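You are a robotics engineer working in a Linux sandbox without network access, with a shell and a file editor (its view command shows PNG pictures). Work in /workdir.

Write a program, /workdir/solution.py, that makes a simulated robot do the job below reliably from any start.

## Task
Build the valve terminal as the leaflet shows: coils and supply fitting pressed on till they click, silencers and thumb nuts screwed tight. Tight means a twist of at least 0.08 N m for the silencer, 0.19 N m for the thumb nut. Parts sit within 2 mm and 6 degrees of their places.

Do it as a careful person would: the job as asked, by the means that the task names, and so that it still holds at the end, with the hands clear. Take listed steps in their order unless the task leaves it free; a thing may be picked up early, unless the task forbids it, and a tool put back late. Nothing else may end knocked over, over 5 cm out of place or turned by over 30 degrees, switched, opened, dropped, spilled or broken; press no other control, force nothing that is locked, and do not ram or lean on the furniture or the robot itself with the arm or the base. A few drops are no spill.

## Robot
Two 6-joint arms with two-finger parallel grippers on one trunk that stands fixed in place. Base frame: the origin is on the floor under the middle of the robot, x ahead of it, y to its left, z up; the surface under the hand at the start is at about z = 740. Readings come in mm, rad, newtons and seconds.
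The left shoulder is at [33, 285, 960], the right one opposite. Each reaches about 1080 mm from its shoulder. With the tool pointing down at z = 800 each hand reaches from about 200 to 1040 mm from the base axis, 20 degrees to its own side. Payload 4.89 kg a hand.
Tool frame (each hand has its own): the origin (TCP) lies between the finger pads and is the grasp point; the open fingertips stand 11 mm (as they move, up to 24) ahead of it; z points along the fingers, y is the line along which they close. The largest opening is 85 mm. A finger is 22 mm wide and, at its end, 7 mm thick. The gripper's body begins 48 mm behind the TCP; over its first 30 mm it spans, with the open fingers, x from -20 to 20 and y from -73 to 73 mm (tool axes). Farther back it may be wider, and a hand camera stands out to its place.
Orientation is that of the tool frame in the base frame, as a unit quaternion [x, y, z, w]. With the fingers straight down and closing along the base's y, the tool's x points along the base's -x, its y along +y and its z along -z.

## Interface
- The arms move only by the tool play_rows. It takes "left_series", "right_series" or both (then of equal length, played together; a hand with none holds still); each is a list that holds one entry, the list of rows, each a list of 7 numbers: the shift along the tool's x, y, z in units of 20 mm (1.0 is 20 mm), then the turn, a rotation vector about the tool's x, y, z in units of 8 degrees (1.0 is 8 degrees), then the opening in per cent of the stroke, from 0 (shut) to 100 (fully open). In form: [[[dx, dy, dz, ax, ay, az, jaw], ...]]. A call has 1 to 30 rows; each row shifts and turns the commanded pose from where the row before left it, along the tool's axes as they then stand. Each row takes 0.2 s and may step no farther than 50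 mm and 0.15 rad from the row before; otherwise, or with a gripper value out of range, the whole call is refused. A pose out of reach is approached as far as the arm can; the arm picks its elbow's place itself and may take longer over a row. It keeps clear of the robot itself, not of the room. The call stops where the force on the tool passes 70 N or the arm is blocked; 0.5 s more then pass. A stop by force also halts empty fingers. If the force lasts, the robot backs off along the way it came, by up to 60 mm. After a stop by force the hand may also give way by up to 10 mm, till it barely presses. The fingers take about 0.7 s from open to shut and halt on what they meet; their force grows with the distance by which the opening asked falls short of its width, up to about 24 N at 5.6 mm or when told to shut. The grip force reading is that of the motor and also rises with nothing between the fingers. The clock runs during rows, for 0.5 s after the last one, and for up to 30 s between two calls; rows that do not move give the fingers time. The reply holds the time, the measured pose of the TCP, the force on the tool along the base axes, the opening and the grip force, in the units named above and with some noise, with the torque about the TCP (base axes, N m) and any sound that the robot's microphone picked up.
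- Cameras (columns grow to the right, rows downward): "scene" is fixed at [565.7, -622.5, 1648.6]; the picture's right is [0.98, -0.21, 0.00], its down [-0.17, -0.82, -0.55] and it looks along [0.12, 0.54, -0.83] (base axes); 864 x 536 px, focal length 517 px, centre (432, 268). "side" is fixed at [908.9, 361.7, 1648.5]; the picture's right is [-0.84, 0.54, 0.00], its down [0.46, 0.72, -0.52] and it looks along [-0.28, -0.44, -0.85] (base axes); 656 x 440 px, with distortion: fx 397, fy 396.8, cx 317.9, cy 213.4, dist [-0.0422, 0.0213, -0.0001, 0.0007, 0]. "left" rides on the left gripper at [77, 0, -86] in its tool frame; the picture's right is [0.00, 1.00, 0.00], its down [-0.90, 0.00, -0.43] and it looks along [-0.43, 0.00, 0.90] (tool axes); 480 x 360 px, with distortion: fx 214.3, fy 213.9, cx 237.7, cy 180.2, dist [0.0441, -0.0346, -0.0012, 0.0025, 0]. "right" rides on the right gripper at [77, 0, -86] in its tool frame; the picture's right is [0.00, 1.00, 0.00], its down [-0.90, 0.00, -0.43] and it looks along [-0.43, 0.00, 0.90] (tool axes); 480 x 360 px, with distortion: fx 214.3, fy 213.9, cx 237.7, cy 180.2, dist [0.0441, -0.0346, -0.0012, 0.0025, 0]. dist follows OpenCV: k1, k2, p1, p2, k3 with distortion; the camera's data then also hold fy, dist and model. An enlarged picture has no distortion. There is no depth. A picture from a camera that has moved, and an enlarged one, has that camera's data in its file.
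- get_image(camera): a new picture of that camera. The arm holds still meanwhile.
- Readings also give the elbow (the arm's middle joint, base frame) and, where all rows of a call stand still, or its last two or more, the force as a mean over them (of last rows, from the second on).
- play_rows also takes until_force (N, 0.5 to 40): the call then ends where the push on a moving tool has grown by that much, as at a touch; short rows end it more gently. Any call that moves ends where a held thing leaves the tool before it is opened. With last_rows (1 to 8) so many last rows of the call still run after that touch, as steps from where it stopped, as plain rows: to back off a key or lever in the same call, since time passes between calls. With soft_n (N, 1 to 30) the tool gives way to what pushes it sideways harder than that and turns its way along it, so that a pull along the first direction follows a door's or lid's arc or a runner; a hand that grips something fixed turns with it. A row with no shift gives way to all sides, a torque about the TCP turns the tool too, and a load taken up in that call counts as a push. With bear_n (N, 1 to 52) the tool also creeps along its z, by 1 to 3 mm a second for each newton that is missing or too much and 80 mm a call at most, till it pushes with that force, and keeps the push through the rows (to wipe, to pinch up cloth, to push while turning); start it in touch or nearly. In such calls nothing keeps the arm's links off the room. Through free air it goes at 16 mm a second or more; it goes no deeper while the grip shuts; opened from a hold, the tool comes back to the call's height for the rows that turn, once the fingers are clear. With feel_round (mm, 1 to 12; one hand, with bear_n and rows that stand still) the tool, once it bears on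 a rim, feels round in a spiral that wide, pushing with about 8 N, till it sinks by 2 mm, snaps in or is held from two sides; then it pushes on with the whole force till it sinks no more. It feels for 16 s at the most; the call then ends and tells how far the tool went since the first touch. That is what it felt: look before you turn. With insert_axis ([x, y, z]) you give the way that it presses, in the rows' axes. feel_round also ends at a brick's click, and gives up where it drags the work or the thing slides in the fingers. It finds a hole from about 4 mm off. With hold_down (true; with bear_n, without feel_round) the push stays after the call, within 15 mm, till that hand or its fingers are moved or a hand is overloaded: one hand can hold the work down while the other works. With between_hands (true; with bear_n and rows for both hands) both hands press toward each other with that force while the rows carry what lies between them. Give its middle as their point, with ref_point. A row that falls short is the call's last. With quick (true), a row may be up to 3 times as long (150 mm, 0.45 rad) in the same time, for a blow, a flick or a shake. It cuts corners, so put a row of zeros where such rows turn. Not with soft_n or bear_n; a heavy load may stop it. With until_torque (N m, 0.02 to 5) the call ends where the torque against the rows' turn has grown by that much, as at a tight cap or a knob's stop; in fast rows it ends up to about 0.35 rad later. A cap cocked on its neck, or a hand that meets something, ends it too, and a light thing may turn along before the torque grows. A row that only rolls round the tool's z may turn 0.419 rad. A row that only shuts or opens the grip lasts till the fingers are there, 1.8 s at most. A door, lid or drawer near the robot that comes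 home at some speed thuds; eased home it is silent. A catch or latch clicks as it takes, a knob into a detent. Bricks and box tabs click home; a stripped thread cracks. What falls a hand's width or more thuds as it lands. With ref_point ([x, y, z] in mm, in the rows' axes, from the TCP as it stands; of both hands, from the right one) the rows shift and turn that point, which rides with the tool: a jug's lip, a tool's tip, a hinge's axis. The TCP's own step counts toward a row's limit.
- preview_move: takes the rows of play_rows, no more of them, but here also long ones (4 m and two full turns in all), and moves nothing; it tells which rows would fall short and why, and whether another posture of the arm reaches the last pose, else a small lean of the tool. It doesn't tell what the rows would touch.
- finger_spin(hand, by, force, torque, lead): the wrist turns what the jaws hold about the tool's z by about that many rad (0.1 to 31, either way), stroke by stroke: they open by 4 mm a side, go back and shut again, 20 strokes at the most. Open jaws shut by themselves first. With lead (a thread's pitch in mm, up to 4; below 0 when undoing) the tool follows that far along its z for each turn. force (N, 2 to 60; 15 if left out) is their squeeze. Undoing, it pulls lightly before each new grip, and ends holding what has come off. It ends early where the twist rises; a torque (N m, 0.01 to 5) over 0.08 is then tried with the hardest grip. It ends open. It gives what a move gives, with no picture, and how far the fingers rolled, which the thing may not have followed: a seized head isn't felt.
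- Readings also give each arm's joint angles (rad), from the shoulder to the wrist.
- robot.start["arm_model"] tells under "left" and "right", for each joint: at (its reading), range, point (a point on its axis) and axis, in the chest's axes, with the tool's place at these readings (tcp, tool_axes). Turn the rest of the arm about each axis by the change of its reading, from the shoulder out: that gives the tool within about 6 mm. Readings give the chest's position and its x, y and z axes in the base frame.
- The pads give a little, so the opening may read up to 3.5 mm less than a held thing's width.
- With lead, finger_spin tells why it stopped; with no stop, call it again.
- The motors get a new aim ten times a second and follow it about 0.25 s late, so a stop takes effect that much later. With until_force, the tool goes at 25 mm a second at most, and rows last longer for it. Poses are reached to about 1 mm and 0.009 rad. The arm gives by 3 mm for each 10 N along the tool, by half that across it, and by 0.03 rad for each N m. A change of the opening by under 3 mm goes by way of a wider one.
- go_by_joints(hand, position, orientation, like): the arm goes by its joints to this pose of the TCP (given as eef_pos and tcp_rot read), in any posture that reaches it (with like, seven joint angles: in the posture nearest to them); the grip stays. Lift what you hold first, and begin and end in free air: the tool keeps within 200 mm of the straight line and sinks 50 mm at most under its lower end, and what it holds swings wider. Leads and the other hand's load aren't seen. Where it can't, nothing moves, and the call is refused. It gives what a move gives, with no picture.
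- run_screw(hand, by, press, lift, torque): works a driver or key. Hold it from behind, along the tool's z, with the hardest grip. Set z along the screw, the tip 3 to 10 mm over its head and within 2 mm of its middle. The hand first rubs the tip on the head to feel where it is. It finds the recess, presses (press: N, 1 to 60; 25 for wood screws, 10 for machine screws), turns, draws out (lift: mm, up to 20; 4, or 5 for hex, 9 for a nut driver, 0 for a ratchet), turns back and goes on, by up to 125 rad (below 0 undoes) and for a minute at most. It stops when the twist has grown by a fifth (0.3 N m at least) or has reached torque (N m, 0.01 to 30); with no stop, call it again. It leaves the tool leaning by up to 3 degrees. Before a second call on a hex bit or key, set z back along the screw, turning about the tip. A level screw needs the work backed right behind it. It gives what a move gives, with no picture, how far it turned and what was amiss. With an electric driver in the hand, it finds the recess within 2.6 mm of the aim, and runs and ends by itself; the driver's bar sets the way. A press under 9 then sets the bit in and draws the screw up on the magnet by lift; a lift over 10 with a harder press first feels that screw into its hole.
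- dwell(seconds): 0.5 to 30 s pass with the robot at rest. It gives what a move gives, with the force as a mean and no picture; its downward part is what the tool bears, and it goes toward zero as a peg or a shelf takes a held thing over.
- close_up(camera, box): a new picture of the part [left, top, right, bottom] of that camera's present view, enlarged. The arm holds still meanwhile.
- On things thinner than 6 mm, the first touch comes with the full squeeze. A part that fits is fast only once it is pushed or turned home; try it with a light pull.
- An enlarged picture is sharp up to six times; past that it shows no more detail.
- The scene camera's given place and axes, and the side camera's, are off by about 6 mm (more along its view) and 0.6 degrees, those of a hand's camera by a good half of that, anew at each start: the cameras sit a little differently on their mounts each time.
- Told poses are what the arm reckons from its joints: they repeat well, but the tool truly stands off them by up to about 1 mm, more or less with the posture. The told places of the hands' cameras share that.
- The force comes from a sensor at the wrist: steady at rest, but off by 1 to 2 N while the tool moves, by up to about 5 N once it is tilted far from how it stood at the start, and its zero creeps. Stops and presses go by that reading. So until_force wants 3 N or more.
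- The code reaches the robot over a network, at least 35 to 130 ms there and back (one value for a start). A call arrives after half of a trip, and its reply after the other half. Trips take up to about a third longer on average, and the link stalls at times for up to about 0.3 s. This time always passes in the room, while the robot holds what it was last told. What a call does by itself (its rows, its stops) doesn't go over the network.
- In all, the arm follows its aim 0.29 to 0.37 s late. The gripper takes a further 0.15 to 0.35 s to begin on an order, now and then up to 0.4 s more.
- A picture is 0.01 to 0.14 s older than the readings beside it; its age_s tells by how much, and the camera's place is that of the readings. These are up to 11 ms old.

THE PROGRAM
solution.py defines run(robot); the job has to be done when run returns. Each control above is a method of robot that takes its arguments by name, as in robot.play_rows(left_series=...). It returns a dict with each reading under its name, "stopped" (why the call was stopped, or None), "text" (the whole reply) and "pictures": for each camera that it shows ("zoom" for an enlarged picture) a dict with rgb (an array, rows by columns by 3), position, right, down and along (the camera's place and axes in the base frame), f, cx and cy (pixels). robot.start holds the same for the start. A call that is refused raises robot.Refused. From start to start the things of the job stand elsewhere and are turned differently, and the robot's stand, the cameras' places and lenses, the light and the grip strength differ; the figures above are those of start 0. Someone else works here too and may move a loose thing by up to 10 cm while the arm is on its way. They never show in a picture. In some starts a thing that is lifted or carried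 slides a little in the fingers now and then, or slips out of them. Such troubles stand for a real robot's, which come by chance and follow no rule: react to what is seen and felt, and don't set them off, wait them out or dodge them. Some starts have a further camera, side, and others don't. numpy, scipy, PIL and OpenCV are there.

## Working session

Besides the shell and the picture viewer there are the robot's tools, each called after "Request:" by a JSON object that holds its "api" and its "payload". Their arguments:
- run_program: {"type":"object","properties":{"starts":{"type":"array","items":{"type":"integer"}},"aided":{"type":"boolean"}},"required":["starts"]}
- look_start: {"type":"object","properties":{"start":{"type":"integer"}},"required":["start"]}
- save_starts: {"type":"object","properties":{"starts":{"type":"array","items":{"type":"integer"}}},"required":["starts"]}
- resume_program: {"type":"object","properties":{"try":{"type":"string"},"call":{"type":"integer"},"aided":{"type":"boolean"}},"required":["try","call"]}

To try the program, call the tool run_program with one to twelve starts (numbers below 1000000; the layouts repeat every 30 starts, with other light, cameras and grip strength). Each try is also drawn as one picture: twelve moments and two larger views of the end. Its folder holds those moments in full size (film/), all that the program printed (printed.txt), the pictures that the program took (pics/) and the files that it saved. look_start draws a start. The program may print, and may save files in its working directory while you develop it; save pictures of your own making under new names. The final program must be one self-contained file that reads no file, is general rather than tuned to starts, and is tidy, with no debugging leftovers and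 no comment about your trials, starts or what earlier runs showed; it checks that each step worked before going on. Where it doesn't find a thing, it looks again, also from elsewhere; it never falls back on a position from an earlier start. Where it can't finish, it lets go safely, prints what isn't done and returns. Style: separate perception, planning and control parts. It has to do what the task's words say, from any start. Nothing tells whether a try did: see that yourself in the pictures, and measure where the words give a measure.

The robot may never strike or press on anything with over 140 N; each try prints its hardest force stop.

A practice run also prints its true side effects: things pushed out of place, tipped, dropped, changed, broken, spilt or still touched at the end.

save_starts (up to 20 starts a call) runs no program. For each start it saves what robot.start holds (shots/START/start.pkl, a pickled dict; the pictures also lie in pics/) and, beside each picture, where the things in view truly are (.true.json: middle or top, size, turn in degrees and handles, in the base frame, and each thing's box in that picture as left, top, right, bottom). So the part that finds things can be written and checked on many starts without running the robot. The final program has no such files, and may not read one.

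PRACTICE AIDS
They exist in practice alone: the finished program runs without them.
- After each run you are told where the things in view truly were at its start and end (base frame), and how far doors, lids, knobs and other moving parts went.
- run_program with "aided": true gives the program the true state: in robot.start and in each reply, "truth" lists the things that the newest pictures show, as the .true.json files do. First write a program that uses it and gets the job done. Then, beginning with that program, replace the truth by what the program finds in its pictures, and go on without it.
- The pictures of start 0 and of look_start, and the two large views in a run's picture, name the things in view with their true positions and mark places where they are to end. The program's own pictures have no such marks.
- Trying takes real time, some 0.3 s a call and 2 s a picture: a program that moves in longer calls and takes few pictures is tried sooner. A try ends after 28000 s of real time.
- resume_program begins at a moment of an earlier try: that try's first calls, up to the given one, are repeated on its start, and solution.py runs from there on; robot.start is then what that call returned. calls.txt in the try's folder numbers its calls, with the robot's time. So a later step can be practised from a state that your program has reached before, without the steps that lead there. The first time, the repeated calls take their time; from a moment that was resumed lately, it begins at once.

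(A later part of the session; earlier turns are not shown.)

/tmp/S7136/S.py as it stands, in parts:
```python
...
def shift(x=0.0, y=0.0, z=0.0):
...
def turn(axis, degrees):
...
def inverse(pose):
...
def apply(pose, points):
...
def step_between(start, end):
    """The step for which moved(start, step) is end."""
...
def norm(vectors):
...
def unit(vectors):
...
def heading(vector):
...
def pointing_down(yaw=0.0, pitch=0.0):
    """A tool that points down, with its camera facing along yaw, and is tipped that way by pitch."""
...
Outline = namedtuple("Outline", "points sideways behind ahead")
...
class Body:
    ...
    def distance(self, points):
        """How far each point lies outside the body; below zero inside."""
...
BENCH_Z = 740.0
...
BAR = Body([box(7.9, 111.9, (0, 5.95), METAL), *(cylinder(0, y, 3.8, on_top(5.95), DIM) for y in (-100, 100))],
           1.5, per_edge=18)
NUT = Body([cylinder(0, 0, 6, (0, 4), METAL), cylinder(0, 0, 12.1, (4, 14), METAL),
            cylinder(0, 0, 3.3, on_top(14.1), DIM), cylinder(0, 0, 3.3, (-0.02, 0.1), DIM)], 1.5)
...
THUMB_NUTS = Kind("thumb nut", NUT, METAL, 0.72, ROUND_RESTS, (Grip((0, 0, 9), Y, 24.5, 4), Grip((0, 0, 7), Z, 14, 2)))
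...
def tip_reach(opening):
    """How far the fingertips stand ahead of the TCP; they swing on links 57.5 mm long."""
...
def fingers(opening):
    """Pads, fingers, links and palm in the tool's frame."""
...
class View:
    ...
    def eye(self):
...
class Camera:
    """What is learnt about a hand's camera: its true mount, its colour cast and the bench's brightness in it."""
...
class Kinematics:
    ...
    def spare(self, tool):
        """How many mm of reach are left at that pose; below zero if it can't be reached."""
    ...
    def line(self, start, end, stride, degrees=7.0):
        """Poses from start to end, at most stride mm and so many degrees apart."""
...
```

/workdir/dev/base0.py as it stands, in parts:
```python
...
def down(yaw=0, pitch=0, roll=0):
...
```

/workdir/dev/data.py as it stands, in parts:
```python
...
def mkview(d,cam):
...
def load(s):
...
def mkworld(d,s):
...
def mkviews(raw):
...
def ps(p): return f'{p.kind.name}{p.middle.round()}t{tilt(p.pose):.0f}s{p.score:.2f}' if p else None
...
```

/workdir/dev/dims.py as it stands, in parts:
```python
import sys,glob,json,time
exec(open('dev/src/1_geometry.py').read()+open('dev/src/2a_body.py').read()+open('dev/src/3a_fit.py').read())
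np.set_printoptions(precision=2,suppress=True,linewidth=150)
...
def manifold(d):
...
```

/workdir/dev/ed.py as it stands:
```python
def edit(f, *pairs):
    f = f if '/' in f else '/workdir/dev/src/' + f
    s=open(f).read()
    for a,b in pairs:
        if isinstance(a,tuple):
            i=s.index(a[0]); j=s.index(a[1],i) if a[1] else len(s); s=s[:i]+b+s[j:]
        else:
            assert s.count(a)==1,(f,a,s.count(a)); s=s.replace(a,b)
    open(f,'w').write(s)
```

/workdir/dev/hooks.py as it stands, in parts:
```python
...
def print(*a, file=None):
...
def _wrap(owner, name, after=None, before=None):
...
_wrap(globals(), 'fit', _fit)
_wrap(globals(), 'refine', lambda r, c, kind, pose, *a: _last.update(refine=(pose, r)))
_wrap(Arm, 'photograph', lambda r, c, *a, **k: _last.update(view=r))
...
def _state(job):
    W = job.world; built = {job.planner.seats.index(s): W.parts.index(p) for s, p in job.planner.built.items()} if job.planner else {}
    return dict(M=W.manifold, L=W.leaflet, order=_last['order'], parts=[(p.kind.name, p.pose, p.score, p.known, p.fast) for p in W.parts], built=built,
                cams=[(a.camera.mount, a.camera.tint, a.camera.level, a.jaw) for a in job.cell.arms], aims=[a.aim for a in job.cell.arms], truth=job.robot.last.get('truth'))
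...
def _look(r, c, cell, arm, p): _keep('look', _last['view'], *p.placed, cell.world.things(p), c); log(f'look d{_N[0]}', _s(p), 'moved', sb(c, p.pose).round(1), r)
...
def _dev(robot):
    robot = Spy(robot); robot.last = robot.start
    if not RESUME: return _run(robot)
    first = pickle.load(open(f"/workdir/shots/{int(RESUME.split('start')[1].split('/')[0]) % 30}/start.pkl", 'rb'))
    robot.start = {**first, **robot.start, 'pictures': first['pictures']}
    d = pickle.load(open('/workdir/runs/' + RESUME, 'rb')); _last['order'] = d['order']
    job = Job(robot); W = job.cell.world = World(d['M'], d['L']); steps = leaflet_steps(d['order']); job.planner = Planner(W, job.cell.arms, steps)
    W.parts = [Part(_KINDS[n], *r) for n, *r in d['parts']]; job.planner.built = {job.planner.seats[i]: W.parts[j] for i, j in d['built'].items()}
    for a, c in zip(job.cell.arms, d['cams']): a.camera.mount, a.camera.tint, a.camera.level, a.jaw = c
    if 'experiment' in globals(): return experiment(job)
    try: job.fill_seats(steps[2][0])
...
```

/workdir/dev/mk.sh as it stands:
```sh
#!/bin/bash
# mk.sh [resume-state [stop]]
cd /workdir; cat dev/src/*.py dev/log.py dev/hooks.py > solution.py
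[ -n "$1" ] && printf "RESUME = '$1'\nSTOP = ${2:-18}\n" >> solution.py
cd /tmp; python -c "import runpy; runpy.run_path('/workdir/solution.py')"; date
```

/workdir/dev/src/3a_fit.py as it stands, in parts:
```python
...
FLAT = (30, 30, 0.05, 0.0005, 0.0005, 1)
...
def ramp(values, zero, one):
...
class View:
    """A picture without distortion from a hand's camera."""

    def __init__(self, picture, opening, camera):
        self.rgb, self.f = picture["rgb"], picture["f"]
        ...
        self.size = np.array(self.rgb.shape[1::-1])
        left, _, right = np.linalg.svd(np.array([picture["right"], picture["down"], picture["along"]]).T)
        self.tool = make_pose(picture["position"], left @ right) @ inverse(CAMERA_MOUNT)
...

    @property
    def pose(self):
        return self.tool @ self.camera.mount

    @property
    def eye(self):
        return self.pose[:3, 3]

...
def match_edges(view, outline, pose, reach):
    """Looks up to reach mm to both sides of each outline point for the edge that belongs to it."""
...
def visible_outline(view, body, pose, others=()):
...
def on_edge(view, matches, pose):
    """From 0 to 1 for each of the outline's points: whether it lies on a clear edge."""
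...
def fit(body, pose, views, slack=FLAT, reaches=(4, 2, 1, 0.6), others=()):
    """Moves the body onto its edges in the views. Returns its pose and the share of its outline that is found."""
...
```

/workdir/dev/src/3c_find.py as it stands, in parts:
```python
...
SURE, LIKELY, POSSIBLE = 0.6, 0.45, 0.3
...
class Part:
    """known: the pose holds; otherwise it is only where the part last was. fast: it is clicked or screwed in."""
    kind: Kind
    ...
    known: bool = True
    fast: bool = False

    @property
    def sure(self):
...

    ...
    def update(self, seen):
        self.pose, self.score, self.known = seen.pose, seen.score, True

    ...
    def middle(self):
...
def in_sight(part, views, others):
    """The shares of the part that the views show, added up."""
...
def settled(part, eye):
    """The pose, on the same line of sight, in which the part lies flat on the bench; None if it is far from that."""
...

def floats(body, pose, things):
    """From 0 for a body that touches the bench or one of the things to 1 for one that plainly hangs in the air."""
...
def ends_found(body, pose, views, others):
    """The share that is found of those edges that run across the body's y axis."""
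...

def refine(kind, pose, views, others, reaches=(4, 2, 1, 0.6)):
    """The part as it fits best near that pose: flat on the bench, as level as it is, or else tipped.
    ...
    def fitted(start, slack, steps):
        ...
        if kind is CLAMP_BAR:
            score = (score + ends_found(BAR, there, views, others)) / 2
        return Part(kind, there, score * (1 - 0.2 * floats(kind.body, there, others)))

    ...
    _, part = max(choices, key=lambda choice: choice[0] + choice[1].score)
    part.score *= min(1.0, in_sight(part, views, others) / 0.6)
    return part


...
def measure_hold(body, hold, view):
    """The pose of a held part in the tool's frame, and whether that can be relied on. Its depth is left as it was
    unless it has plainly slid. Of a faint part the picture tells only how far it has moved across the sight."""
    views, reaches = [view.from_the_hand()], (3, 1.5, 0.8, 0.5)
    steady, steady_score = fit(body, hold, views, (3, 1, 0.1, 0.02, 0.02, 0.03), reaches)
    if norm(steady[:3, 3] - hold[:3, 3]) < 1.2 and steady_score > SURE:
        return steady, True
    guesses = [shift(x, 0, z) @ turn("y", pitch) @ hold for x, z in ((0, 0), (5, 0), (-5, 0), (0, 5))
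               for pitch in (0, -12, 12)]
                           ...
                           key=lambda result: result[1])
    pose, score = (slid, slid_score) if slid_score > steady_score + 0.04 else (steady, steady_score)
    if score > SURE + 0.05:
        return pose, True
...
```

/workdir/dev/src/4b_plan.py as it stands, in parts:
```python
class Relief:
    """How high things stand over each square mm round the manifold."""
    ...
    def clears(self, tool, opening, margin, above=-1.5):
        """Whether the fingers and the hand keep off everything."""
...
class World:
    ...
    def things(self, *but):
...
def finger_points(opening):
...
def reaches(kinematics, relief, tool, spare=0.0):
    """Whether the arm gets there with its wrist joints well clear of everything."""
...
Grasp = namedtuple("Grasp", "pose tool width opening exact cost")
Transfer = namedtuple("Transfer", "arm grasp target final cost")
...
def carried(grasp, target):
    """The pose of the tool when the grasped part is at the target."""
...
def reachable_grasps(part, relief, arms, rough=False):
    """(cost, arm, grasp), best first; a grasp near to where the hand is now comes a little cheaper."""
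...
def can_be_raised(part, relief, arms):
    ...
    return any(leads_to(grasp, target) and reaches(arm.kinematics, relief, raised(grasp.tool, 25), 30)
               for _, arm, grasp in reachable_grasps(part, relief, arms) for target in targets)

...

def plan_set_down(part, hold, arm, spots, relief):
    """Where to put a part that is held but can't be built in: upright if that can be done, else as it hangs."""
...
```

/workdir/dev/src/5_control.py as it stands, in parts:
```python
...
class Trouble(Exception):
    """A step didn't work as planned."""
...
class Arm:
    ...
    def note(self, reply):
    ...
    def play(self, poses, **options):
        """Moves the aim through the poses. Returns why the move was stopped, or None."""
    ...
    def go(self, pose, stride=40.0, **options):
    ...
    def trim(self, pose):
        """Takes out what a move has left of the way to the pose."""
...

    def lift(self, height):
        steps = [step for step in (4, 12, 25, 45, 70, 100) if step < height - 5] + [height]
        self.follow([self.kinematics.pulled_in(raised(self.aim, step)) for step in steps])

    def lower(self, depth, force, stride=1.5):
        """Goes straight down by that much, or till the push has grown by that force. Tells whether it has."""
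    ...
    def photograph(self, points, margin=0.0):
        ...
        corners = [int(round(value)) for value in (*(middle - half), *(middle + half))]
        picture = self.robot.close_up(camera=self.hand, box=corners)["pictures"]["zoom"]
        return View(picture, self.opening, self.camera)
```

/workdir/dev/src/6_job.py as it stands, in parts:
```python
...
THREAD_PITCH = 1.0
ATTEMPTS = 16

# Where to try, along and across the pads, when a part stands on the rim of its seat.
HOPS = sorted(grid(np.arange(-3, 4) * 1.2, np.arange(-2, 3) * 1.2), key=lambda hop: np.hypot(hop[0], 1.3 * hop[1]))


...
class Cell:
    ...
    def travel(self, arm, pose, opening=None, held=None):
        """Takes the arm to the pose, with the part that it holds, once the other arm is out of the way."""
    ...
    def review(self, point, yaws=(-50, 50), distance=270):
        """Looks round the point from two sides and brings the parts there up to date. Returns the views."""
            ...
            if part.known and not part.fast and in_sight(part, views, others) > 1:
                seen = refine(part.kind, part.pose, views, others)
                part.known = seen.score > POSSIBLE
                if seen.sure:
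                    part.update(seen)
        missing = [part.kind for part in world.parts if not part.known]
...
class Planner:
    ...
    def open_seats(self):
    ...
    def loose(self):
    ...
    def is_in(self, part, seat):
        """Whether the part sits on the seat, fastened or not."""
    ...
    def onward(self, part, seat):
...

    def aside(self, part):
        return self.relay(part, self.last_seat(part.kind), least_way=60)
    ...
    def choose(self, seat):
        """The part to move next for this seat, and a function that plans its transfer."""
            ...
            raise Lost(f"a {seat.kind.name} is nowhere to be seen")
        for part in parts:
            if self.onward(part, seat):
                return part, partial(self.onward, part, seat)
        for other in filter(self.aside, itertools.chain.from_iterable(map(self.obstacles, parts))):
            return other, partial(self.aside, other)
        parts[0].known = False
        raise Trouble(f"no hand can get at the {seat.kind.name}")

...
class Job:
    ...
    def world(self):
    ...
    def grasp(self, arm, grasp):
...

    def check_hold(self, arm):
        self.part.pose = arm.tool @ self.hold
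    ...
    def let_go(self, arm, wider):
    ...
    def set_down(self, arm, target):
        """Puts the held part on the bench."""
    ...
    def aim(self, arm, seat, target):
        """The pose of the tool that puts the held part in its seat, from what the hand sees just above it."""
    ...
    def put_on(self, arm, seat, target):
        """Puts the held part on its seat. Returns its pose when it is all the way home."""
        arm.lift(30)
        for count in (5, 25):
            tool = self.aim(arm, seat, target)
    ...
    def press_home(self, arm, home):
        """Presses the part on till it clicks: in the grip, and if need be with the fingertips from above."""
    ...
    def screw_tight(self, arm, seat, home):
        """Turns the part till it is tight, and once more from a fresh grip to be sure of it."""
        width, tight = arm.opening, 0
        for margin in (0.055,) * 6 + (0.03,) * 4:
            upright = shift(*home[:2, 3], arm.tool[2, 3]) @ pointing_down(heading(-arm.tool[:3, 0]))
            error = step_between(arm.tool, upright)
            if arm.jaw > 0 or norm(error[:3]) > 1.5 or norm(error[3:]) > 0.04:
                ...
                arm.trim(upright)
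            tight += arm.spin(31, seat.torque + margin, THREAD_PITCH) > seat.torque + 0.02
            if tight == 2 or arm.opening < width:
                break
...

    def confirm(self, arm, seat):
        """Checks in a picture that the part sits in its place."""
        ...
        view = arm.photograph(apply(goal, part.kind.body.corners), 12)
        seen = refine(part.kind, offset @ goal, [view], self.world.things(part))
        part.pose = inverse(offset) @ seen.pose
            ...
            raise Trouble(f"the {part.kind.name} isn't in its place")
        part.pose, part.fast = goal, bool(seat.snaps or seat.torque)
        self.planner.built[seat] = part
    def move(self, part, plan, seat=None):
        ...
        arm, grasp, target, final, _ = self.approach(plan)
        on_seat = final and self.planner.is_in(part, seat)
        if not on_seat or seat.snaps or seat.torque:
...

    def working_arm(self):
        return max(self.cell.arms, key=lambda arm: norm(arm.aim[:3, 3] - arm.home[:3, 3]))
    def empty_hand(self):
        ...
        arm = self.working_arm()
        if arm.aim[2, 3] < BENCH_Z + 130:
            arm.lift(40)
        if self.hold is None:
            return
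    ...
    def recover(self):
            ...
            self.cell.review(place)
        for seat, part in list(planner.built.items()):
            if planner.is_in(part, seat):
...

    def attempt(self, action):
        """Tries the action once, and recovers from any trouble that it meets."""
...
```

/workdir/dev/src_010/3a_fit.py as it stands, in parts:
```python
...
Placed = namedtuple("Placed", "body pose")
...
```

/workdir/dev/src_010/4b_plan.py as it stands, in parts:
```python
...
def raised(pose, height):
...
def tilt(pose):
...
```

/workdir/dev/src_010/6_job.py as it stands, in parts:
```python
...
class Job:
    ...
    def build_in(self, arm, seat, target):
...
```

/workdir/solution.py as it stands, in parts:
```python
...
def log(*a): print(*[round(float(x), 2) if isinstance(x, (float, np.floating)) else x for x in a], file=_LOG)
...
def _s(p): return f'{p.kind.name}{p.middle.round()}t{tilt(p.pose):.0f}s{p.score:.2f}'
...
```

```bash
cd /workdir/dev; cp -r src src_014; cat > e1.py <<'E'
from ed import edit
edit('3a_fit.py',
 ('''    def __init__(self, picture, opening, camera):''','''    def __init__(self, picture, tool, opening, camera):'''),
 (('        left, _, right = np.linalg.svd','\n    @property\n    def pose'),'        self.tool, self.opening, self.camera = tool, opening, camera\n'))
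edit('5_control.py',
 ('''        picture = self.robot.close_up(camera=self.hand, box=corners)["pictures"]["zoom"]
        return View(picture, self.opening, self.camera)''','''        self.note(self.robot.close_up(camera=self.hand, box=corners))
        return View(self.reply["pictures"]["zoom"], self.tool, self.opening, self.camera)'''),
 ('''    def lift(self, height):''','''    def lift(self, height, **options):'''),
 ('''for step in steps])

    def lower''','''for step in steps], **options)

    def lower'''),
 ('''    @property
    def clicked(self):''','''    @property
    def held_back(self):
        return "force" in (self.reply["stopped"] or "")

    @property
    def clicked(self):'''))
edit('3c_find.py',
 ('''    """known: the pose holds; otherwise it is only where the part last was. fast: it is clicked or screwed in."""''',
  '''    """known: the pose holds; otherwise it is only where the part last was. seated: it is built in.
    fast: it is clicked or screwed in, or lies under a later part."""'''),
 ('''    fast: bool = False
''','''    fast: bool = False
    seated: bool = False
'''),
 ('''self.pose, self.score, self.known = seen.pose, seen.score, True''','''self.pose, self.score, self.known, self.seated = seen.pose, seen.score, True, False'''),
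 (('def floats(','def refine('),'''def gap_between(a, b):
    """The distance from one placed thing to another, or infinity if they are far apart."""
    if norm(apply(a.pose, a.body.middle) - apply(b.pose, b.body.middle)) > a.body.radius + b.body.radius:
        return np.inf
    return b.body.distance(apply(inverse(b.pose) @ a.pose, a.body.skin)).min()


def floats(thing, others):
    """From 0 for a thing that touches the bench or one of the others to 1 for one that plainly hangs in the air."""
    gap = apply(thing.pose, thing.body.skin)[:, 2].min() - BENCH_Z
    for other in others:
        gap = min(gap, gap_between(thing, other)) if gap > 3 else gap
    return ramp(gap, 3, 7)


def share_found(body, pose, views, others, choose):
    """The share that is found of the points which choose picks from an outline."""
    hits = [np.zeros(1)]
    for view in views:
        outline = visible_outline(view, body, pose, others)
        chosen = choose(outline)
        if chosen.sum() > 2:
            hits.append(on_edge(view, match_edges(view, Outline(*(a[chosen] for a in outline)), pose, 1), pose))
    return np.concatenate(hits).mean()


def true_way_up(nut, views, others):
    """A thumb nut looks much alike either way up, but the rim of its hub shows only when it is upside down."""
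    turned = Part(THUMB_NUTS, nut.pose @ shift(0, 0, 9) @ turn("y", 180) @ shift(0, 0, -9))
    flat = settled(turned, views[0].eye)
    turned.pose, turned.score = fit(NUT, turned.pose if flat is None else flat, views, others=others)
    upright, inverted = sorted((nut, turned), key=lambda part: tilt(part.pose))
    hub = share_found(NUT, inverted.pose, views, others, lambda outline: np.abs(norm(outline.points[:, :2]) - 6) < 1)
    return inverted if hub > 0.42 else upright


'''),
 ('''            score = (score + ends_found(BAR, there, views, others)) / 2
        return Part(kind, there, score * (1 - 0.2 * floats(kind.body, there, others)))''',
  '''            ends = share_found(BAR, there, views, others, lambda outline: np.abs(outline.sideways[:, 1]) > 0.5)
            score = (score + ends) / 2
        return Part(kind, there, score * (1 - 0.2 * floats(Placed(kind.body, there), others)))'''),
 ('''    part.score *= min(1.0, in_sight(part, views, others) / 0.6)
    return part
''','''    if kind is THUMB_NUTS and abs(part.pose[2, 2]) > 0.9:
        part = true_way_up(part, views, others)
    part.score *= min(1.0, in_sight(part, views, others) / 0.6)
    return part


def verify(kind, pose, views, others):
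    """Like refine, for a part that should be just there: looks wider only if it doesn't show."""
    close = Part(kind, *fit(kind.body, pose, views, FLAT, (2, 1, 0.6), others))
    return close if close.sure else max(close, refine(kind, pose, views, others), key=lambda part: part.score)
'''),
 (('    if norm(steady[:3, 3] - hold[:3, 3]) < 1.2','    guesses = [shift(x, 0, z)'),''),
 ('''    pose, score = (slid, slid_score) if slid_score > steady_score + 0.04 else (steady, steady_score)
''','''    lead = max(0.1 - 0.06 * norm(apply(steady, body.middle) - apply(hold, body.middle)), -0.01)
    pose, score = (slid, slid_score) if slid_score > steady_score + lead else (steady, steady_score)
    if body is BAR:
        pose = pose @ shift(0, apply(inverse(pose), hold[:3, 3])[1])
'''),
 ('''unless it has plainly slid. Of a faint part the picture tells only how far it has moved across the sight."""''',
  '''unless it has plainly slid. Of a faint part the picture tells only how far it has moved across the sight,
    and of the bar nothing along its length."""'''))
edit('4b_plan.py',
 ('''def plan_set_down(''','''def can_slide(part, way, things):
    """Whether the part can be shifted by the vector way without running into the things."""
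    steps = [Placed(part.kind.body, shift(*share * way) @ part.pose) for share in np.linspace(0, 1, 8)]
    gaps = np.array([[gap_between(step, thing) for thing in things] for step in steps])
    return bool((gaps > np.minimum(gaps[0], 0) - 1.5).all())


def pushing_tools(part, alone, direction):
    """Poses, best first, in which shut fingers stand just behind the part. alone: the relief of that part."""
    skin = apply(part.pose, part.kind.body.skin)
    frame = shift(*part.middle[:2], skin[:, 2].min()) @ turn("z", heading(direction))
    choices = itertools.product((0, -20, 20, -40, 40), (0, -5, 5), (2, 6, 11), (90, -90, 0, 180))
    for pitch, aside, height, yaw in choices:
        tool = frame @ shift(0, aside) @ pointing_down(yaw, pitch) @ shift(0, 0, -tip_reach(0))
        tool = raised(tool, frame[2, 3] + height - apply(tool, finger_points(0))[:, 2].min())
        behind = (shift(*-back * direction) @ tool for back in itertools.count(0, 2))
        if height < np.ptp(skin[:, 2]) - 2.5:
            yield next(pose for pose in behind if alone.clears(pose, 0, 2))


def plan_push(part, world, arms):
    """A transfer in which shut fingers push the part to where it can be grasped, or None."""
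    relief, alone = world.relief(part), Relief(world.bench, [part.placed])
    for length, angle in itertools.product((25, 45, 70), (0, 90, 180, 270, 45, 135, 225, 315)):
        direction = (world.bench @ turn("z", angle))[:3, 0]
        target = shift(*length * direction) @ part.pose
        if not (can_slide(part, length * direction, world.things(part)) and
                reachable_grasps(Part(part.kind, shift(*-5 * direction) @ target), relief, arms)):
            continue
        for tool, arm in itertools.product(pushing_tools(part, alone, direction), arms):
            way = [shift(*step * direction) @ tool for step in range(0, length + 1, 5)]
            if all(relief.clears(pose, 0, 2) and reaches(arm.kinematics, relief, pose, 10) for pose in way):
                return Transfer(arm, Grasp(part.pose, tool, 0, 0, False, 0), target, False, 0)
    return None


def plan_set_down('''))
edit('6_job.py',
 ('''                seen = refine(part.kind, part.pose, views, others)
                part.known = seen.score > POSSIBLE
                if seen.sure:
                    part.update(seen)''','''                seen = (verify if part.seated else refine)(part.kind, part.pose, views, others)
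                part.known = seen.score > POSSIBLE
                if seen.sure and not (part.seated and norm(seen.middle - part.middle) < 5):
                    part.update(seen)'''),
 ('''    def aside(self, part):''','''    def push(self, part, seat):
        return self.onward(part, seat) or plan_push(part, self.world, self.arms)

    def aside(self, part):'''),
 ('''        parts[0].known = False
''','''        for part in parts:
            if plan_push(part, self.world, self.arms):
                return part, partial(self.push, part, seat)
        parts[0].known = False
'''),
 ('''    def check_hold(self, arm):''','''    def push(self, arm, start, end):
        """Pushes the part along with shut fingers."""
        self.cell.travel(arm, raised(start, 25), 0)
        arm.trim(raised(start, 25))
        if arm.lower(arm.aim[2, 3] - start[2, 3], 5, 2.5):
            if arm.tool[2, 3] - start[2, 3] > 2.5:
                raise Trouble(f"the fingers met something beside the {self.part.kind.name}")
            arm.lift(1.5)
        arm.play(arm.kinematics.line(arm.aim, raised(end, arm.aim[2, 3] - start[2, 3]), 3), until_force=8)
        self.part.pose = shift(*(arm.tool - start)[:2, 3]) @ self.part.pose
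        arm.go(shift(*3 * unit((start - end)[:2, 3])) @ arm.aim)
        arm.lift(50)
        self.cell.review(self.part.middle)

    def take_up(self, arm, height):
        """Lifts the held part, but lets go of it if it doesn't come."""
        try:
            arm.lift(height, until_force=25)
        except Trouble:
            if arm.held_back:
                self.let_go(arm, 4)
            raise

    def check_hold(self, arm):'''),
 ('''        arm.lift(30)
        for count in (5, 25):''','''        self.take_up(arm, 30)
        for count in (5, 15):'''),
 (('        width, tight = arm.opening, 0','            error = step_between(arm.tool, upright)'),'''        width, lowest, tight = arm.opening, (home @ inverse(self.hold))[2, 3], 0
        for margin in TORQUE_MARGINS:
            upright = shift(*home[:2, 3], max(arm.tool[2, 3], lowest)) @ pointing_down(heading(-arm.tool[:3, 0]))
'''),
 ('''> seat.torque + 0.02
''','''> seat.torque + 0.005
'''),
 ('''ATTEMPTS = 16
''','''ATTEMPTS = 16

# How much more twist than needed is asked for, call by call: less and less, as the pads may slip before it is reached.
TORQUE_MARGINS = (0.055, 0.055, 0.055, 0.03, 0.03, 0.02, 0.02, 0.01, 0.01, 0.01)
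'''),
 ('''        seen = refine(part.kind, offset @ goal, [view], self.world.things(part))''','''        seen = verify(part.kind, offset @ goal, [view], self.world.things(part))'''),
 ('''        part.pose, part.fast = goal, bool(seat.snaps or seat.torque)''','''        part.pose, part.seated, part.fast = goal, True, bool(seat.snaps or seat.torque)'''),
 (('        on_seat = final and self.planner.is_in(part, seat)','    def working_arm'),'''        if not grasp.width:
            self.push(arm, grasp.tool, carried(grasp, target))
        elif not final:
            self.grasp(arm, grasp)
            self.take_up(arm, 30)
            self.set_down(arm, target)
        else:
            if seat.snaps or seat.torque or not self.planner.is_in(part, seat):
                self.build_in(arm, grasp, seat, target)
            self.confirm(arm, seat)

'''),
 ('''    def confirm(self, arm, seat):''','''    def build_in(self, arm, grasp, seat, target):
        """Grasps the part, puts it on its seat unless it stands there already, and fastens it."""
        home = shift(*self.part.pose[:2, 3], target[2, 3])
        self.grasp(arm, grasp)
        arm.sounds = ""
        if not self.planner.is_in(self.part, seat):
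            home = self.put_on(arm, seat, target)
        for part in self.planner.built.values():
            part.fast = part.fast or bool(gap_between(Placed(seat.kind.body, target), part.placed) < 2)
        if seat.snaps:
            self.press_home(arm, home)
        elif seat.torque:
            self.screw_tight(arm, seat, home)
        else:
            self.let_go(arm, 4)

    def confirm(self, arm, seat):'''),
 ('''        if arm.aim[2, 3] < BENCH_Z + 130:
            arm.lift(40)
''','''        if arm.aim[2, 3] < BENCH_Z + 130:
            self.take_up(arm, 40)
'''),
 ('''            if arm.held_back:
''','''            if arm.held_back and self.hold is not None:
'''),
 ('''        """Lifts the held part, but lets go of it if it doesn't come."""''','''        """Lifts the hand, and lets go of what it holds if that doesn't come."""'''),
 (('        for seat, part in list(planner.built.items()):','    def attempt'),'''        planner.built = {seat: part for seat, part in planner.built.items() if part.known and part.seated}

'''))
edit('/workdir/dev/hooks.py',("p.known, p.fast) for","p.known, p.fast, p.seated) for"),
 ("_wrap(globals(), 'refine',","_wrap(globals(), 'verify',"),
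 ("    for a, c in zip(job.cell.arms, d['cams'])","    for p in job.planner.built.values(): p.seated = True\n    for a, c in zip(job.cell.arms, d['cams'])"))
E
python e1.py; export OMP_NUM_THREADS=1 OPENBLAS_NUM_THREADS=1; cat > g9.py <<'E'
from data import *
import time
for f in ['014_start23/d115','014_start23/d116','014_start23/d119']:
    raw,_,st=pickle.load(open(f'/workdir/runs/{f}_views.pkl','rb')); W,P=mkworld(st,23); p=[p for p in P.loose() if p.kind is THUMB_NUTS][0]
    V=mkviews(raw)
    for vs in (V,V[:1],V[1:2]): print(f,ps(refine(THUMB_NUTS,p.pose,vs,W.things(p))))
p.update(refine(THUMB_NUTS,p.pose,V,W.things(p)))
def show(t,W):
    if not t: return print(None)
    I=inverse(W.bench); print(t.arm.hand,'from',apply(I,t.grasp.pose[:3,3]),'to',apply(I,t.target[:3,3]),'tilt',tilt(t.target).round(),'tool',apply(I,t.grasp.tool[:3,3]),t.grasp.tool[:3,2],t.grasp.tool[:3,1],t.grasp.width)
seat=P.open_seats()[0]
for i in range(5):
    t0=time.time(); part,plan=P.choose(seat); t=plan(); show(t,W); print(time.time()-t0); part.pose=t.target
    if t.final: break
n=0
for f in sorted(glob.glob('/workdir/runs/014*/d*_look.pkl')):
    d,cam,name,pose,prior,st=pickle.load(open(f,'rb'))
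    if name[0]=='thumb nut': print(ps(refine(THUMB_NUTS,pose,[mkview(d,Camera(*cam))],[])),end=' ')
E
timeout 550 python -u g9.py; ls /workdir/runs/*start48/ | head
```

```text
014_start23/d115 thumb nut[883.  -7. 747.]t180s0.90
014_start23/d115 thumb nut[883.  -7. 747.]t180s0.87
014_start23/d115 thumb nut[883.  -7. 747.]t180s0.09
014_start23/d116 thumb nut[883.  -7. 747.]t180s0.81
014_start23/d116 thumb nut[883.  -7. 747.]t180s0.74
014_start23/d116 thumb nut[883.  -6. 747.]t180s0.88
014_start23/d119 thumb nut[883.  -7. 747.]t180s0.81
014_start23/d119 thumb nut[883.  -7. 747.]t180s0.05
014_start23/d119 thumb nut[883.  -7. 747.]t180s0.86
cal.pkl
calls.txt
film
film.png
found.pkl
pics
printed.txt
solution.py
views.pklTraceback (most recent call last):
  File "/workdir/dev/g9.py", line 13, in <module>
    t0=time.time(); part,plan=P.choose(seat); t=plan(); show(t,W); print(time.time()-t0); part.pose=t.target
                              ~~~~~~~~^^^^^^
  File "/tmp/S7156/S.py", line 1904, in choose
    raise Trouble(f"no hand can get at the {seat.kind.name}")
S.Trouble: no hand can get at the thumb nut
```

```bash
cd /workdir/dev; export OMP_NUM_THREADS=1 OPENBLAS_NUM_THREADS=1; cat > g10.py <<'E'
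from data import *
import time
raw,_,st=pickle.load(open(f'/workdir/runs/014_start23/d119_views.pkl','rb')); W,P=mkworld(st,23); p=[p for p in P.loose() if p.kind is THUMB_NUTS][0]
V=mkviews(raw);p.update(refine(THUMB_NUTS,p.pose,V,W.things(p)))
part=p; world=W; arms=P.arms; print(apply(inverse(W.bench),p.middle),W.manifold[:3,3])
relief, alone = world.relief(part), Relief(world.bench, [part.placed])
for length, angle in itertools.product((25, 45, 70), (0, 90, 180, 270, 45, 135, 225, 315)):
    direction = (world.bench @ turn("z", angle))[:3, 0]
    target = shift(*length * direction) @ part.pose
    a=can_slide(part, length * direction, world.things(part))
    if not a: continue
    b=len(reachable_grasps(Part(part.kind, shift(*-5 * direction) @ target), relief, arms)); c=d=0
    for tool, arm in itertools.product(pushing_tools(part, alone, direction), arms):
        way = [shift(*step * direction) @ tool for step in range(0, length + 1, 5)]
        if all(relief.clears(pose, 0, 2) for pose in way):
            c+=1; d+=all(reaches(arm.kinematics, relief, pose, 10) for pose in way)
    print(length,angle,b,c,d)
print([ (pitch,[round(a.kinematics.spare(shift(*p.middle)@pointing_down(0,pitch))) for a in arms]) for pitch in (-40,-20,0,20)])
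E
timeout 550 python -u g10.py; python sv.py 014_start23/d115:883,-7,70
```

```text
[  62.66 -101.47    6.96] [820.84  94.99 763.11]
25 0 4 0 0
25 90 0 26 0
25 270 0 12 0
25 45 0 8 0
25 315 0 8 0
45 0 14 0 0
45 90 0 0 0
45 270 0 12 0
45 45 0 8 0
45 315 40 8 0
70 0 34 0 0
70 90 0 0 0
70 270 68 12 0
70 45 8 6 0
70 315 74 0 0
[(-40, [-163, -168]), (-20, [-80, -85]), (0, [2, -4]), (20, [71, 64])]
```

View /workdir/v/a.png

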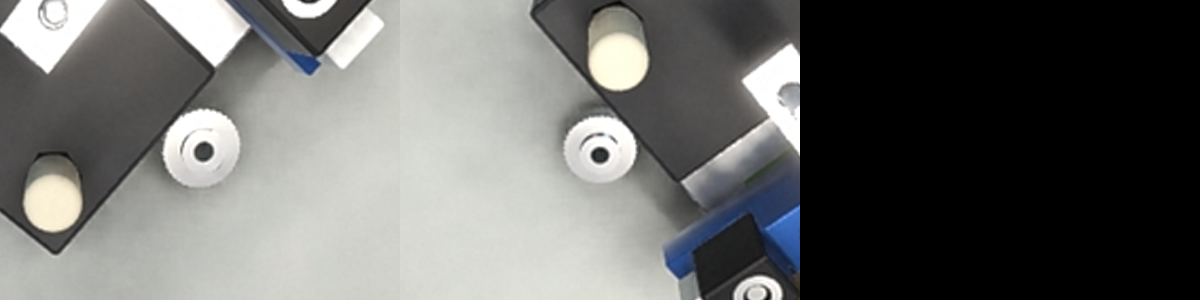

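```bash
cd /workdir/dev; export OMP_NUM_THREADS=1 OPENBLAS_NUM_THREADS=1; python - <<'E'
from ed import edit
edit('4b_plan.py',("(0, -20, 20, -40, 40), (0, -5, 5), (2, 6, 11)","(0, -10, 10, -20, 20, -40, 40), (0, -6, 6), (2, 6, 11)"),
("reaches(arm.kinematics, relief, pose, 10) for pose in way","reaches(arm.kinematics, relief, pose) for pose in way"))
E
timeout 550 python -u g9.py | tail -n +10; cat tplan.py
```

```text
from data import *
import time
def simulate(P,seat,maxn=6):
    txt=seat.kind.name.split()[-1][:3]+':'
    for k in range(maxn):
        try: p,plan=P.choose(seat)
        except (Trouble,Lost) as e:
            p=[q for q in P.world.parts if not q.known][0]; p.known=True; txt+=f'NONE{apply(inverse(P.world.bench),p.middle).round()}t{tilt(p.pose):.0f}'; break
        T=plan(); txt+=('' if p.kind is seat.kind else f'({p.kind.name})')+f"{T.arm.hand[0]}{T.cost:.0f}"+(f"/{180-tilt(T.grasp.tool):.0f}°" if tilt(T.grasp.tool)<175 else '')+('' if T.final else f'>t{tilt(T.target):.0f} ')
        p.pose=T.target
        if 1<tilt(p.pose)<80: p.pose=resting(p.kind.body,p.kind.rests[0],heading(p.pose[:3,0]),p.middle)
        if T.final: break
    else: txt+='LOOP'
    return p,txt
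def old(s):
    V,M=load(s); L,F=pickle.load(open(runs()[s]+'/found.pkl','rb'))
    return mkworld(dict(M=M['right'],L=L,order=(5,6,7,5),parts=F,built={}),s)
if __name__=='__main__':
  for s in ([int(a) for a in sys.argv[1:]] or runs()):
    if not os.path.exists(runs()[s]+'/found.pkl'): continue
    W,P=old(s); t=time.time(); out=[]
    for seat in P.seats:
        if seat is P.seats[7]:
            for p in P.loose():
                if P.gets_hemmed_in(p): p.pose=P.aside(p).target; out.append('room:'+p.kind.name)
        p,txt=simulate(P,seat); p.pose=P.goal(seat); P.built[seat]=p
        if len(txt)>7: out.append(txt)
    print(s,f'{time.time()-t:.0f}s',*out,flush=True)Traceback (most recent call last):
  File "/workdir/dev/g9.py", line 13, in <module>
    t0=time.time(); part,plan=P.choose(seat); t=plan(); show(t,W); print(time.time()-t0); part.pose=t.target
                              ~~~~~~~~^^^^^^
  File "/tmp/S7200/S.py", line 1904, in choose
    raise Trouble(f"no hand can get at the {seat.kind.name}")
S.Trouble: no hand can get at the thumb nut
```

```bash
cd /workdir/dev; export OMP_NUM_THREADS=1 OPENBLAS_NUM_THREADS=1; cat >> g10.py <<'E'
direction = (world.bench @ turn("z", 270))[:3, 0]
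for tool in pushing_tools(part, alone, direction):
    if arms[0].kinematics.spare(tool)>-5:
        ok=''.join('01'[bool(relief.clears(shift(*step * direction) @ tool,0,2))] for step in range(0, 71, 5))
        if ok.count('1')>9: print(apply(inverse(W.bench),tool[:3,3]),tool[:3,2],tool[:3,0],round(arms[0].kinematics.spare(tool)),ok)
E
timeout 550 python -u g10.py | tail -n 40 | grep '^\['
```

```text
[  62.66 -101.47    6.96] [820.84  94.99 763.11]
[(-40, [-163, -168]), (-20, [-80, -85]), (0, [2, -4]), (20, [71, 64])]
```

```bash
cd /workdir/dev; export OMP_NUM_THREADS=1 OPENBLAS_NUM_THREADS=1; sed -i "s/if ok.count('1')>9:/if abs(tool[2,2])>.9 and abs(tool[0,0])>.7:/; s/spare(tool)>-5/spare(tool)>-30/" g10.py; timeout 550 python -u g10.py | grep '^\[' | head -40
```

```text
[  62.66 -101.47    6.96] [820.84  94.99 763.11]
[(-40, [-163, -168]), (-20, [-80, -85]), (0, [2, -4]), (20, [71, 64])]
[ 62.66 -71.47  26.42] [ 0. -0. -1.] [-1.  0. -0.] -13 000000000000000
[ 62.66 -71.47  26.42] [-0.  0. -1.] [ 1. -0. -0.] -13 000000000000000
[ 62.66 -77.47  30.42] [ 0. -0. -1.] [-1.  0. -0.] -10 000000001111111
[ 62.66 -77.47  30.42] [-0.  0. -1.] [ 1. -0. -0.] -10 000000001111111
[ 62.66 -85.47  35.42] [ 0. -0. -1.] [-1.  0. -0.] -7 000001111111111
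[ 62.66 -85.47  35.42] [-0.  0. -1.] [ 1. -0. -0.] -7 000001111111111
[ 56.66 -71.47  26.42] [ 0. -0. -1.] [-1.  0. -0.] -7 000000000000000
[ 56.66 -71.47  26.42] [-0.  0. -1.] [ 1. -0. -0.] -7 000000000000000
[ 56.66 -77.47  30.42] [ 0. -0. -1.] [-1.  0. -0.] -5 000000000000000
[ 56.66 -77.47  30.42] [-0.  0. -1.] [ 1. -0. -0.] -5 000000000000000
[ 56.66 -85.47  35.42] [ 0. -0. -1.] [-1.  0. -0.] -1 000000000000000
[ 56.66 -85.47  35.42] [-0.  0. -1.] [ 1. -0. -0.] -1 000000000000000
[ 68.66 -71.47  26.42] [ 0. -0. -1.] [-1.  0. -0.] -18 000000000000000
[ 68.66 -71.47  26.42] [-0.  0. -1.] [ 1. -0. -0.] -18 000000000000000
[ 68.66 -77.47  30.42] [ 0. -0. -1.] [-1.  0. -0.] -16 000000001111111
[ 68.66 -77.47  30.42] [-0.  0. -1.] [ 1. -0. -0.] -16 000000001111111
[ 68.66 -85.47  35.42] [ 0. -0. -1.] [-1.  0. -0.] -12 000011111111111
[ 68.66 -85.47  35.42] [-0.  0. -1.] [ 1. -0. -0.] -12 000011111111111
[ 58.42 -73.47  27.96] [ 0.17 -0.   -0.98] [ 0.98 -0.    0.17] 29 000000000000000
[ 58.42 -77.47  31.96] [ 0.17 -0.   -0.98] [ 0.98 -0.    0.17] 30 000000000000000
[ 58.42 -85.47  36.96] [ 0.17 -0.   -0.98] [ 0.98 -0.    0.17] 34 000000000000000
[ 52.42 -77.47  27.96] [ 0.17 -0.   -0.98] [ 0.98 -0.    0.17] 36 000000000000000
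[ 52.42 -79.47  31.96] [ 0.17 -0.   -0.98] [ 0.98 -0.    0.17] 37 000000000000000
[  52.42 -101.47   36.96] [ 0.17 -0.   -0.98] [ 0.98 -0.    0.17] 47 000000000000000
[ 64.42 -71.47  27.96] [ 0.17 -0.   -0.98] [ 0.98 -0.    0.17] 22 000000000000000
[ 64.42 -77.47  31.96] [ 0.17 -0.   -0.98] [ 0.98 -0.    0.17] 25 000000001111111
[ 64.42 -85.47  36.96] [ 0.17 -0.   -0.98] [ 0.98 -0.    0.17] 29 000000111111111
[ 58.42 -73.47  27.96] [ 0.17 -0.   -0.98] [-0.98  0.   -0.17] 29 000000000000000
[ 58.42 -77.47  31.96] [ 0.17 -0.   -0.98] [-0.98  0.   -0.17] 30 000000000000000
[ 58.42 -85.47  36.96] [ 0.17 -0.   -0.98] [-0.98  0.   -0.17] 34 000000000000000
[ 52.42 -77.47  27.96] [ 0.17 -0.   -0.98] [-0.98  0.   -0.17] 36 000000000000000
[ 52.42 -79.47  31.96] [ 0.17 -0.   -0.98] [-0.98  0.   -0.17] 37 000000000000000
[  52.42 -101.47   36.96] [ 0.17 -0.   -0.98] [-0.98  0.   -0.17] 47 000000000000000
[ 64.42 -71.47  27.96] [ 0.17 -0.   -0.98] [-0.98  0.   -0.17] 22 000000000000000
[ 64.42 -77.47  31.96] [ 0.17 -0.   -0.98] [-0.98  0.   -0.17] 25 000000001111111
[ 64.42 -85.47  36.96] [ 0.17 -0.   -0.98] [-0.98  0.   -0.17] 29 000000111111111
[ 54.31 -77.47  28.71] [ 0.34 -0.   -0.94] [ 0.94 -0.    0.34] 66 000000000000000
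[ 54.31 -79.47  32.71] [ 0.34 -0.   -0.94] [ 0.94 -0.    0.34] 67 000000000000000
```

```bash
cd /workdir/dev; export OMP_NUM_THREADS=1 OPENBLAS_NUM_THREADS=1; python - <<'E'
from ed import edit
edit('4b_plan.py',(("    choices = itertools.product((0, -10, 10, -20","        tool = raised(tool, frame[2, 3]"),
'''    choices = itertools.product((0, -15, 15, -30, 30, -45, 45), (0, -12, 12), (0, -6, 6), (2, 6, 11), (90, -90, 0, 180))
    for pitch, roll, aside, height, yaw in choices:
        tool = frame @ shift(0, aside) @ turn("y", pitch) @ turn("x", roll) @ pointing_down(yaw)
        tool = tool @ shift(0, 0, -tip_reach(0))
'''))
E
timeout 550 python -u g9.py | tail -n +10;  timeout 500 python -u tplan.py 48
```

```text
right from [  62.66 -101.47   14.  ] to [  87.66 -101.47   14.  ] tilt 180.0 tool [  62.66 -112.55   36.45] [ 0.    0.21 -0.98] [0.   0.98 0.21] 0
7.212351560592651
right from [  87.66 -101.47   14.  ] to [  91. -186.   14.] tilt 180.0 tool [  85.48 -100.7    26.08] [ 0.16 -0.06 -0.98] [0.34 0.94 0.  ] 24.5
410.4992001056671
Still running in the background as job /tmp/bash_jobs.1000/0c184f91eae5 (pid 7252).
```

```bash
kill -- -7252; cd /workdir/dev; export OMP_NUM_THREADS=1 OPENBLAS_NUM_THREADS=1; python - <<'E'
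from ed import edit
edit('4b_plan.py',(("def pushing_tools(","def plan_set_down"),
'''def pushing_tools(part, direction):
    """Poses, best first, in which shut fingers stand just behind the part and would meet it in its middle."""
    skin = apply(part.pose, part.kind.body.skin)
    frame = shift(*part.middle[:2], skin[:, 2].min()) @ turn("z", heading(direction))
    skin = apply(inverse(frame), skin)
    leans = itertools.product((0, -15, 15, -30, 30, -45, 45), (0, -12, 12))
    for (pitch, roll), aside, height, yaw in itertools.product(leans, (0, -6, 6), (2, 6, 11), (90, -90, 0, 180)):
        tool = shift(skin[:, 0].min() - 40, aside) @ turn("y", pitch) @ turn("x", roll) @ pointing_down(yaw)
        tool = tool @ shift(0, 0, -tip_reach(0))
        tool = raised(tool, height - apply(tool, finger_points(0))[:, 2].min())
        for _ in range(4):
            gaps = fingers(0).distance(apply(inverse(tool), skin))
            tool = shift(gaps.min() - 3) @ tool
        touching = skin[gaps < gaps.min() + 0.5]
        if gaps.min() < 3.5 and np.abs(touching[:, 1]).min() < 3 and touching[:, 2].max() > height + 2:
            yield frame @ tool


def plan_push(part, world, arms):
    """A transfer in which shut fingers push the part to where it can be grasped, or None."""
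    relief, with_part = world.relief(part), world.relief()
    for length, angle in itertools.product((25, 45, 70), (0, 90, 180, 270, 45, 135, 225, 315)):
        direction = (world.bench @ turn("z", angle))[:3, 0]
        target = shift(*length * direction) @ part.pose
        if not (can_slide(part, length * direction, world.things(part)) and
                reachable_grasps(Part(part.kind, shift(*-5 * direction) @ target), relief, arms)):
            continue
        for tool in pushing_tools(part, direction):
            way = [shift(*step * direction) @ tool for step in range(0, length + 1, 5)]
            for arm in arms if with_part.clears(tool, 0, 1) else ():
                if all(relief.clears(pose, 0, 2) and reaches(arm.kinematics, relief, pose) for pose in way):
                    return Transfer(arm, Grasp(part.pose, tool, 0, 0, False, 0), target, False, 0)
    return None


'''),
("for _, arm, grasp in reachable_grasps(part, relief, arms) for target in targets)","for _, arm, grasp in reachable_grasps(part, relief, arms, rough=True) for target in targets)"))
E
timeout 200 python -u g9.py > /tmp/o1 2>&1 &  timeout 200 python -u tplan.py 48; wait; tail -n +10 /tmp/o1
```

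```text
48 27s sil:NONE[ -25. -170.    8.]t90 bar:l45>t54 l3 nut:l4>t0 l2
Traceback (most recent call last):
  File "/workdir/dev/g9.py", line 13, in <module>
    t0=time.time(); part,plan=P.choose(seat); t=plan(); show(t,W); print(time.time()-t0); part.pose=t.target
                              ~~~~~~~~^^^^^^
  File "/tmp/S7385/S.py", line 1910, in choose
    raise Trouble(f"no hand can get at the {seat.kind.name}")
S.Trouble: no hand can get at the thumb nutbash: kill: (-7252) - No such process
```

```bash
cd /workdir; dev/mk.sh 014_start23/state759.pkl; cat >> solution.py <<'E'
def experiment(job):
    W = job.world; cell = job.cell
    p = [p for p in W.parts if p.kind is THUMB_NUTS and not p.seated][0]; p.known = True
    cell.review(p.middle); log(_s(p)); arm = cell.arms[0]
    for force, d in ((4, (1, -1, 0)), (10, (0, -1, 0))):
        top = apply(p.pose, NUT.skin)[:, 2].max()
        tool = shift(p.middle[0] + 5, p.middle[1], top) @ pointing_down(0, 6) @ shift(0, 0, -tip_reach(0))
        cell.travel(arm, raised(tool, 25), 0)
        arm.lower(30, 3)
        arm.play([arm.aim] * 5 + arm.kinematics.line(arm.aim, shift(*25 * unit(np.array(d))) @ arm.aim, 2), bear_n=force)
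        arm.aim = arm.tool; arm.lift(40)
        p.known = False
        cell.review(p.middle); log(_s(p))
E
```

```text
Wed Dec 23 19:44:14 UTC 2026
```

Request:
{"api": "resume_program", "payload": {"try": "014_start23", "call": 759, "aided": true}}

```text
start 23: the program ran to its end; ended at 1686 s after 2 calls; force stops 0; side effects: none; picture: runs/015_start23/film.png
truly, at the start (base frame, mm): seal plate middle [832.0, 460.0, 742.0], turned -101.0 degrees; blue valve middle [640.0, 405.0, 760.0], turned -4.0 degrees; seal plate middle [793.0, 378.0, 742.0], turned -128.0 degrees; red valve middle [924.0, 256.0, 760.0], turned 152.0 degrees; seal plate middle [707.0, 237.0, 742.0], turned -97.0 degrees; gold valve middle [625.0, 225.0, 760.0], turned 161.0 degrees; seal plate middle [690.0, 302.0, 753.0], turned -88.0 degrees; blue valve middle [939.0, 56.0, 760.0], turned 7.0 degrees; clamp bar middle [748.0, 18.0, 743.0], turned -85.0 degrees; solenoid coil middle [1061.0, -159.0, 754.0], turned 151.0 degrees; solenoid coil middle [888.0, -26.0, 754.0], turned 76.0 degrees; solenoid coil middle [650.0, -142.0, 754.0], turned -15.0 degrees; solenoid coil middle [777.0, -181.0, 754.0], turned 22.0 degrees; silencer middle [852.0, -284.0, 761.0], turned 157.0 degrees; thumb nut middle [914.0, -127.0, 747.0], turned 27.0 degrees; silencer middle [726.0, -162.0, 761.0], turned 30.0 degrees
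truly, at the end (base frame, mm): seal plate middle [822.0, 38.0, 766.0], turned 90.0 degrees; blue valve middle [836.0, 152.0, 789.0], turned -89.0 degrees; seal plate middle [822.0, 152.0, 766.0], turned 90.0 degrees; red valve middle [836.0, 114.0, 789.0], turned -90.0 degrees; seal plate middle [822.0, 76.0, 766.0], turned -90.0 degrees; gold valve middle [836.0, 76.0, 789.0], turned -89.0 degrees; seal plate middle [822.0, 114.0, 766.0], turned -90.0 degrees; blue valve middle [836.0, 37.0, 789.0], turned -90.0 degrees; clamp bar middle [820.0, 94.0, 802.0], turned 90.0 degrees; solenoid coil middle [868.0, 37.0, 797.0], turned -90.0 degrees; solenoid coil middle [868.0, 114.0, 797.0], turned -90.0 degrees; solenoid coil middle [868.0, 152.0, 797.0], turned -89.0 degrees; solenoid coil middle [868.0, 77.0, 797.0], turned -89.0 degrees; silencer middle [850.0, -42.0, 785.0], turned 131.0 degrees; thumb nut middle [885.0, -7.0, 747.0], turned -14.0 degrees; silencer middle [850.0, 232.0, 785.0], turned 42.0 degrees
CRASH
```

```bash
cd /workdir; tail -8 runs/015_start23/log.txt | cut -c1-200
```

```text
  File "solution.py", line 1602, in photograph
    return View(self.reply["pictures"]["zoom"], self.tool, self.opening, self.camera)
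                                                ^^^^^^^^^
  File "solution.py", line 1502, in tool
    axes = Rotation.from_quat(self.reply[f"{self.hand}_tcp_rot"]).as_matrix()
                              ~~~~~~~~~~^^^^^^^^^^^^^^^^^^^^^^^^
KeyError: 'right_tcp_rot'
```

```bash
cd /workdir/dev; export OMP_NUM_THREADS=1 OPENBLAS_NUM_THREADS=1; cat > g7.py <<'E'
from data import *
for f in sorted(glob.glob('/workdir/runs/014_start10/d*_look.pkl'))[::2]:
    d,cam,name,pose,prior,st=pickle.load(open(f,'rb'))
    i=np.argmin([norm(a[:3,3]-d['tool'][:3,3]) for a in st['aims']]); a=st['aims'][i]
    print(i,a[:3,3].round(),round(heading(a[:3,0])),step_between(np.eye(4),inverse(a)@d['tool'])*[1,1,1,57.3,57.3,57.3],(d['tool']-a)[:3,3])
E
python g7.py
```

```text
0 [ 707. -270.  829.] -170 [ 2.19 -0.19  0.7  -0.02 -0.03 -0.09] [-2.13 -0.56 -0.7 ]
0 [760. 129. 842.] -126 [ 2.03  0.65  0.75  0.03 -0.07 -0.01] [-1.72 -1.25 -0.75]
0 [ 784. -193.  842.] -127 [ 2.34  0.39  0.56  0.14 -0.02 -0.1 ] [-1.71 -1.64 -0.55]
0 [ 783. -194.  842.] -130 [ 1.9   0.51  0.7  -0.02 -0.13 -0.01] [-1.62 -1.12 -0.7 ]
0 [ 785. -194.  840.] -141 [ 2.2   0.64  0.28  0.   -0.05 -0.03] [-2.11 -0.89 -0.27]
1 [556. 248. 826.] 92 [-0.65 -0.65 -0.48 -0.02 -0.05 -0.13] [-0.62 -0.67  0.48]
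1 [524. 180. 832.] 180 [ 0.5  -0.07 -0.35  0.02  0.01 -0.06] [-0.51 -0.06  0.34]
1 [756.   7. 838.] 77 [-0.35 -0.29 -0.28  0.02 -0.13 -0.  ] [-0.36 -0.27  0.28]
1 [652. 271. 838.] 128 [-0.25 -0.51 -0.27 -0.   -0.12  0.06] [-0.25 -0.52  0.26]
1 [478. 317. 838.] 87 [-0.52 -0.5   0.02 -0.01 -0.11  0.  ] [-0.52 -0.49 -0.03]
0 [ 824. -429.  834.] 139 [ 1.65 -1.18  0.54  0.   -0.05 -0.15] [-2.02  0.21 -0.54]
0 [ 790. -316.  835.] -65 [ 1.16  1.04  0.96  0.04  0.03 -0.09] [-0.46 -1.49 -0.97]
0 [577. -74. 824.] -126 [ 2.15  0.23  0.66 -0.04 -0.06 -0.02] [-1.46 -1.59 -0.66]
0 [668. -92. 875.] -90 [ 1.69  0.87  0.96  0.12 -0.05  0.01] [-0.88 -1.85 -0.6 ]
0 [668. -47. 872.] -90 [ 1.25  0.97  0.8   0.07 -0.08 -0.07] [-0.97 -1.46  0.2 ]
0 [668. -61. 874.] -90 [ 1.75  0.77  0.16  0.05 -0.04  0.05] [-0.76 -1.43 -1.02]
0 [663. -56. 893.] -88 [ 1.35  1.    0.97  0.02  0.   -0.09] [-0.96 -1.38 -0.98]
0 [664. -56. 892.] -88 [ 1.86  0.86  0.86  0.01 -0.02 -0.02] [-0.8  -1.89 -0.87]
0 [670. -17. 875.] -90 [ 1.77  1.41  0.59 -0.02  0.05 -0.07] [-1.41 -1.63 -0.92]
0 [669. -56. 889.] -90 [ 1.74  0.99  0.55  0.01 -0.03 -0.02] [-1.   -1.74 -0.55]
```

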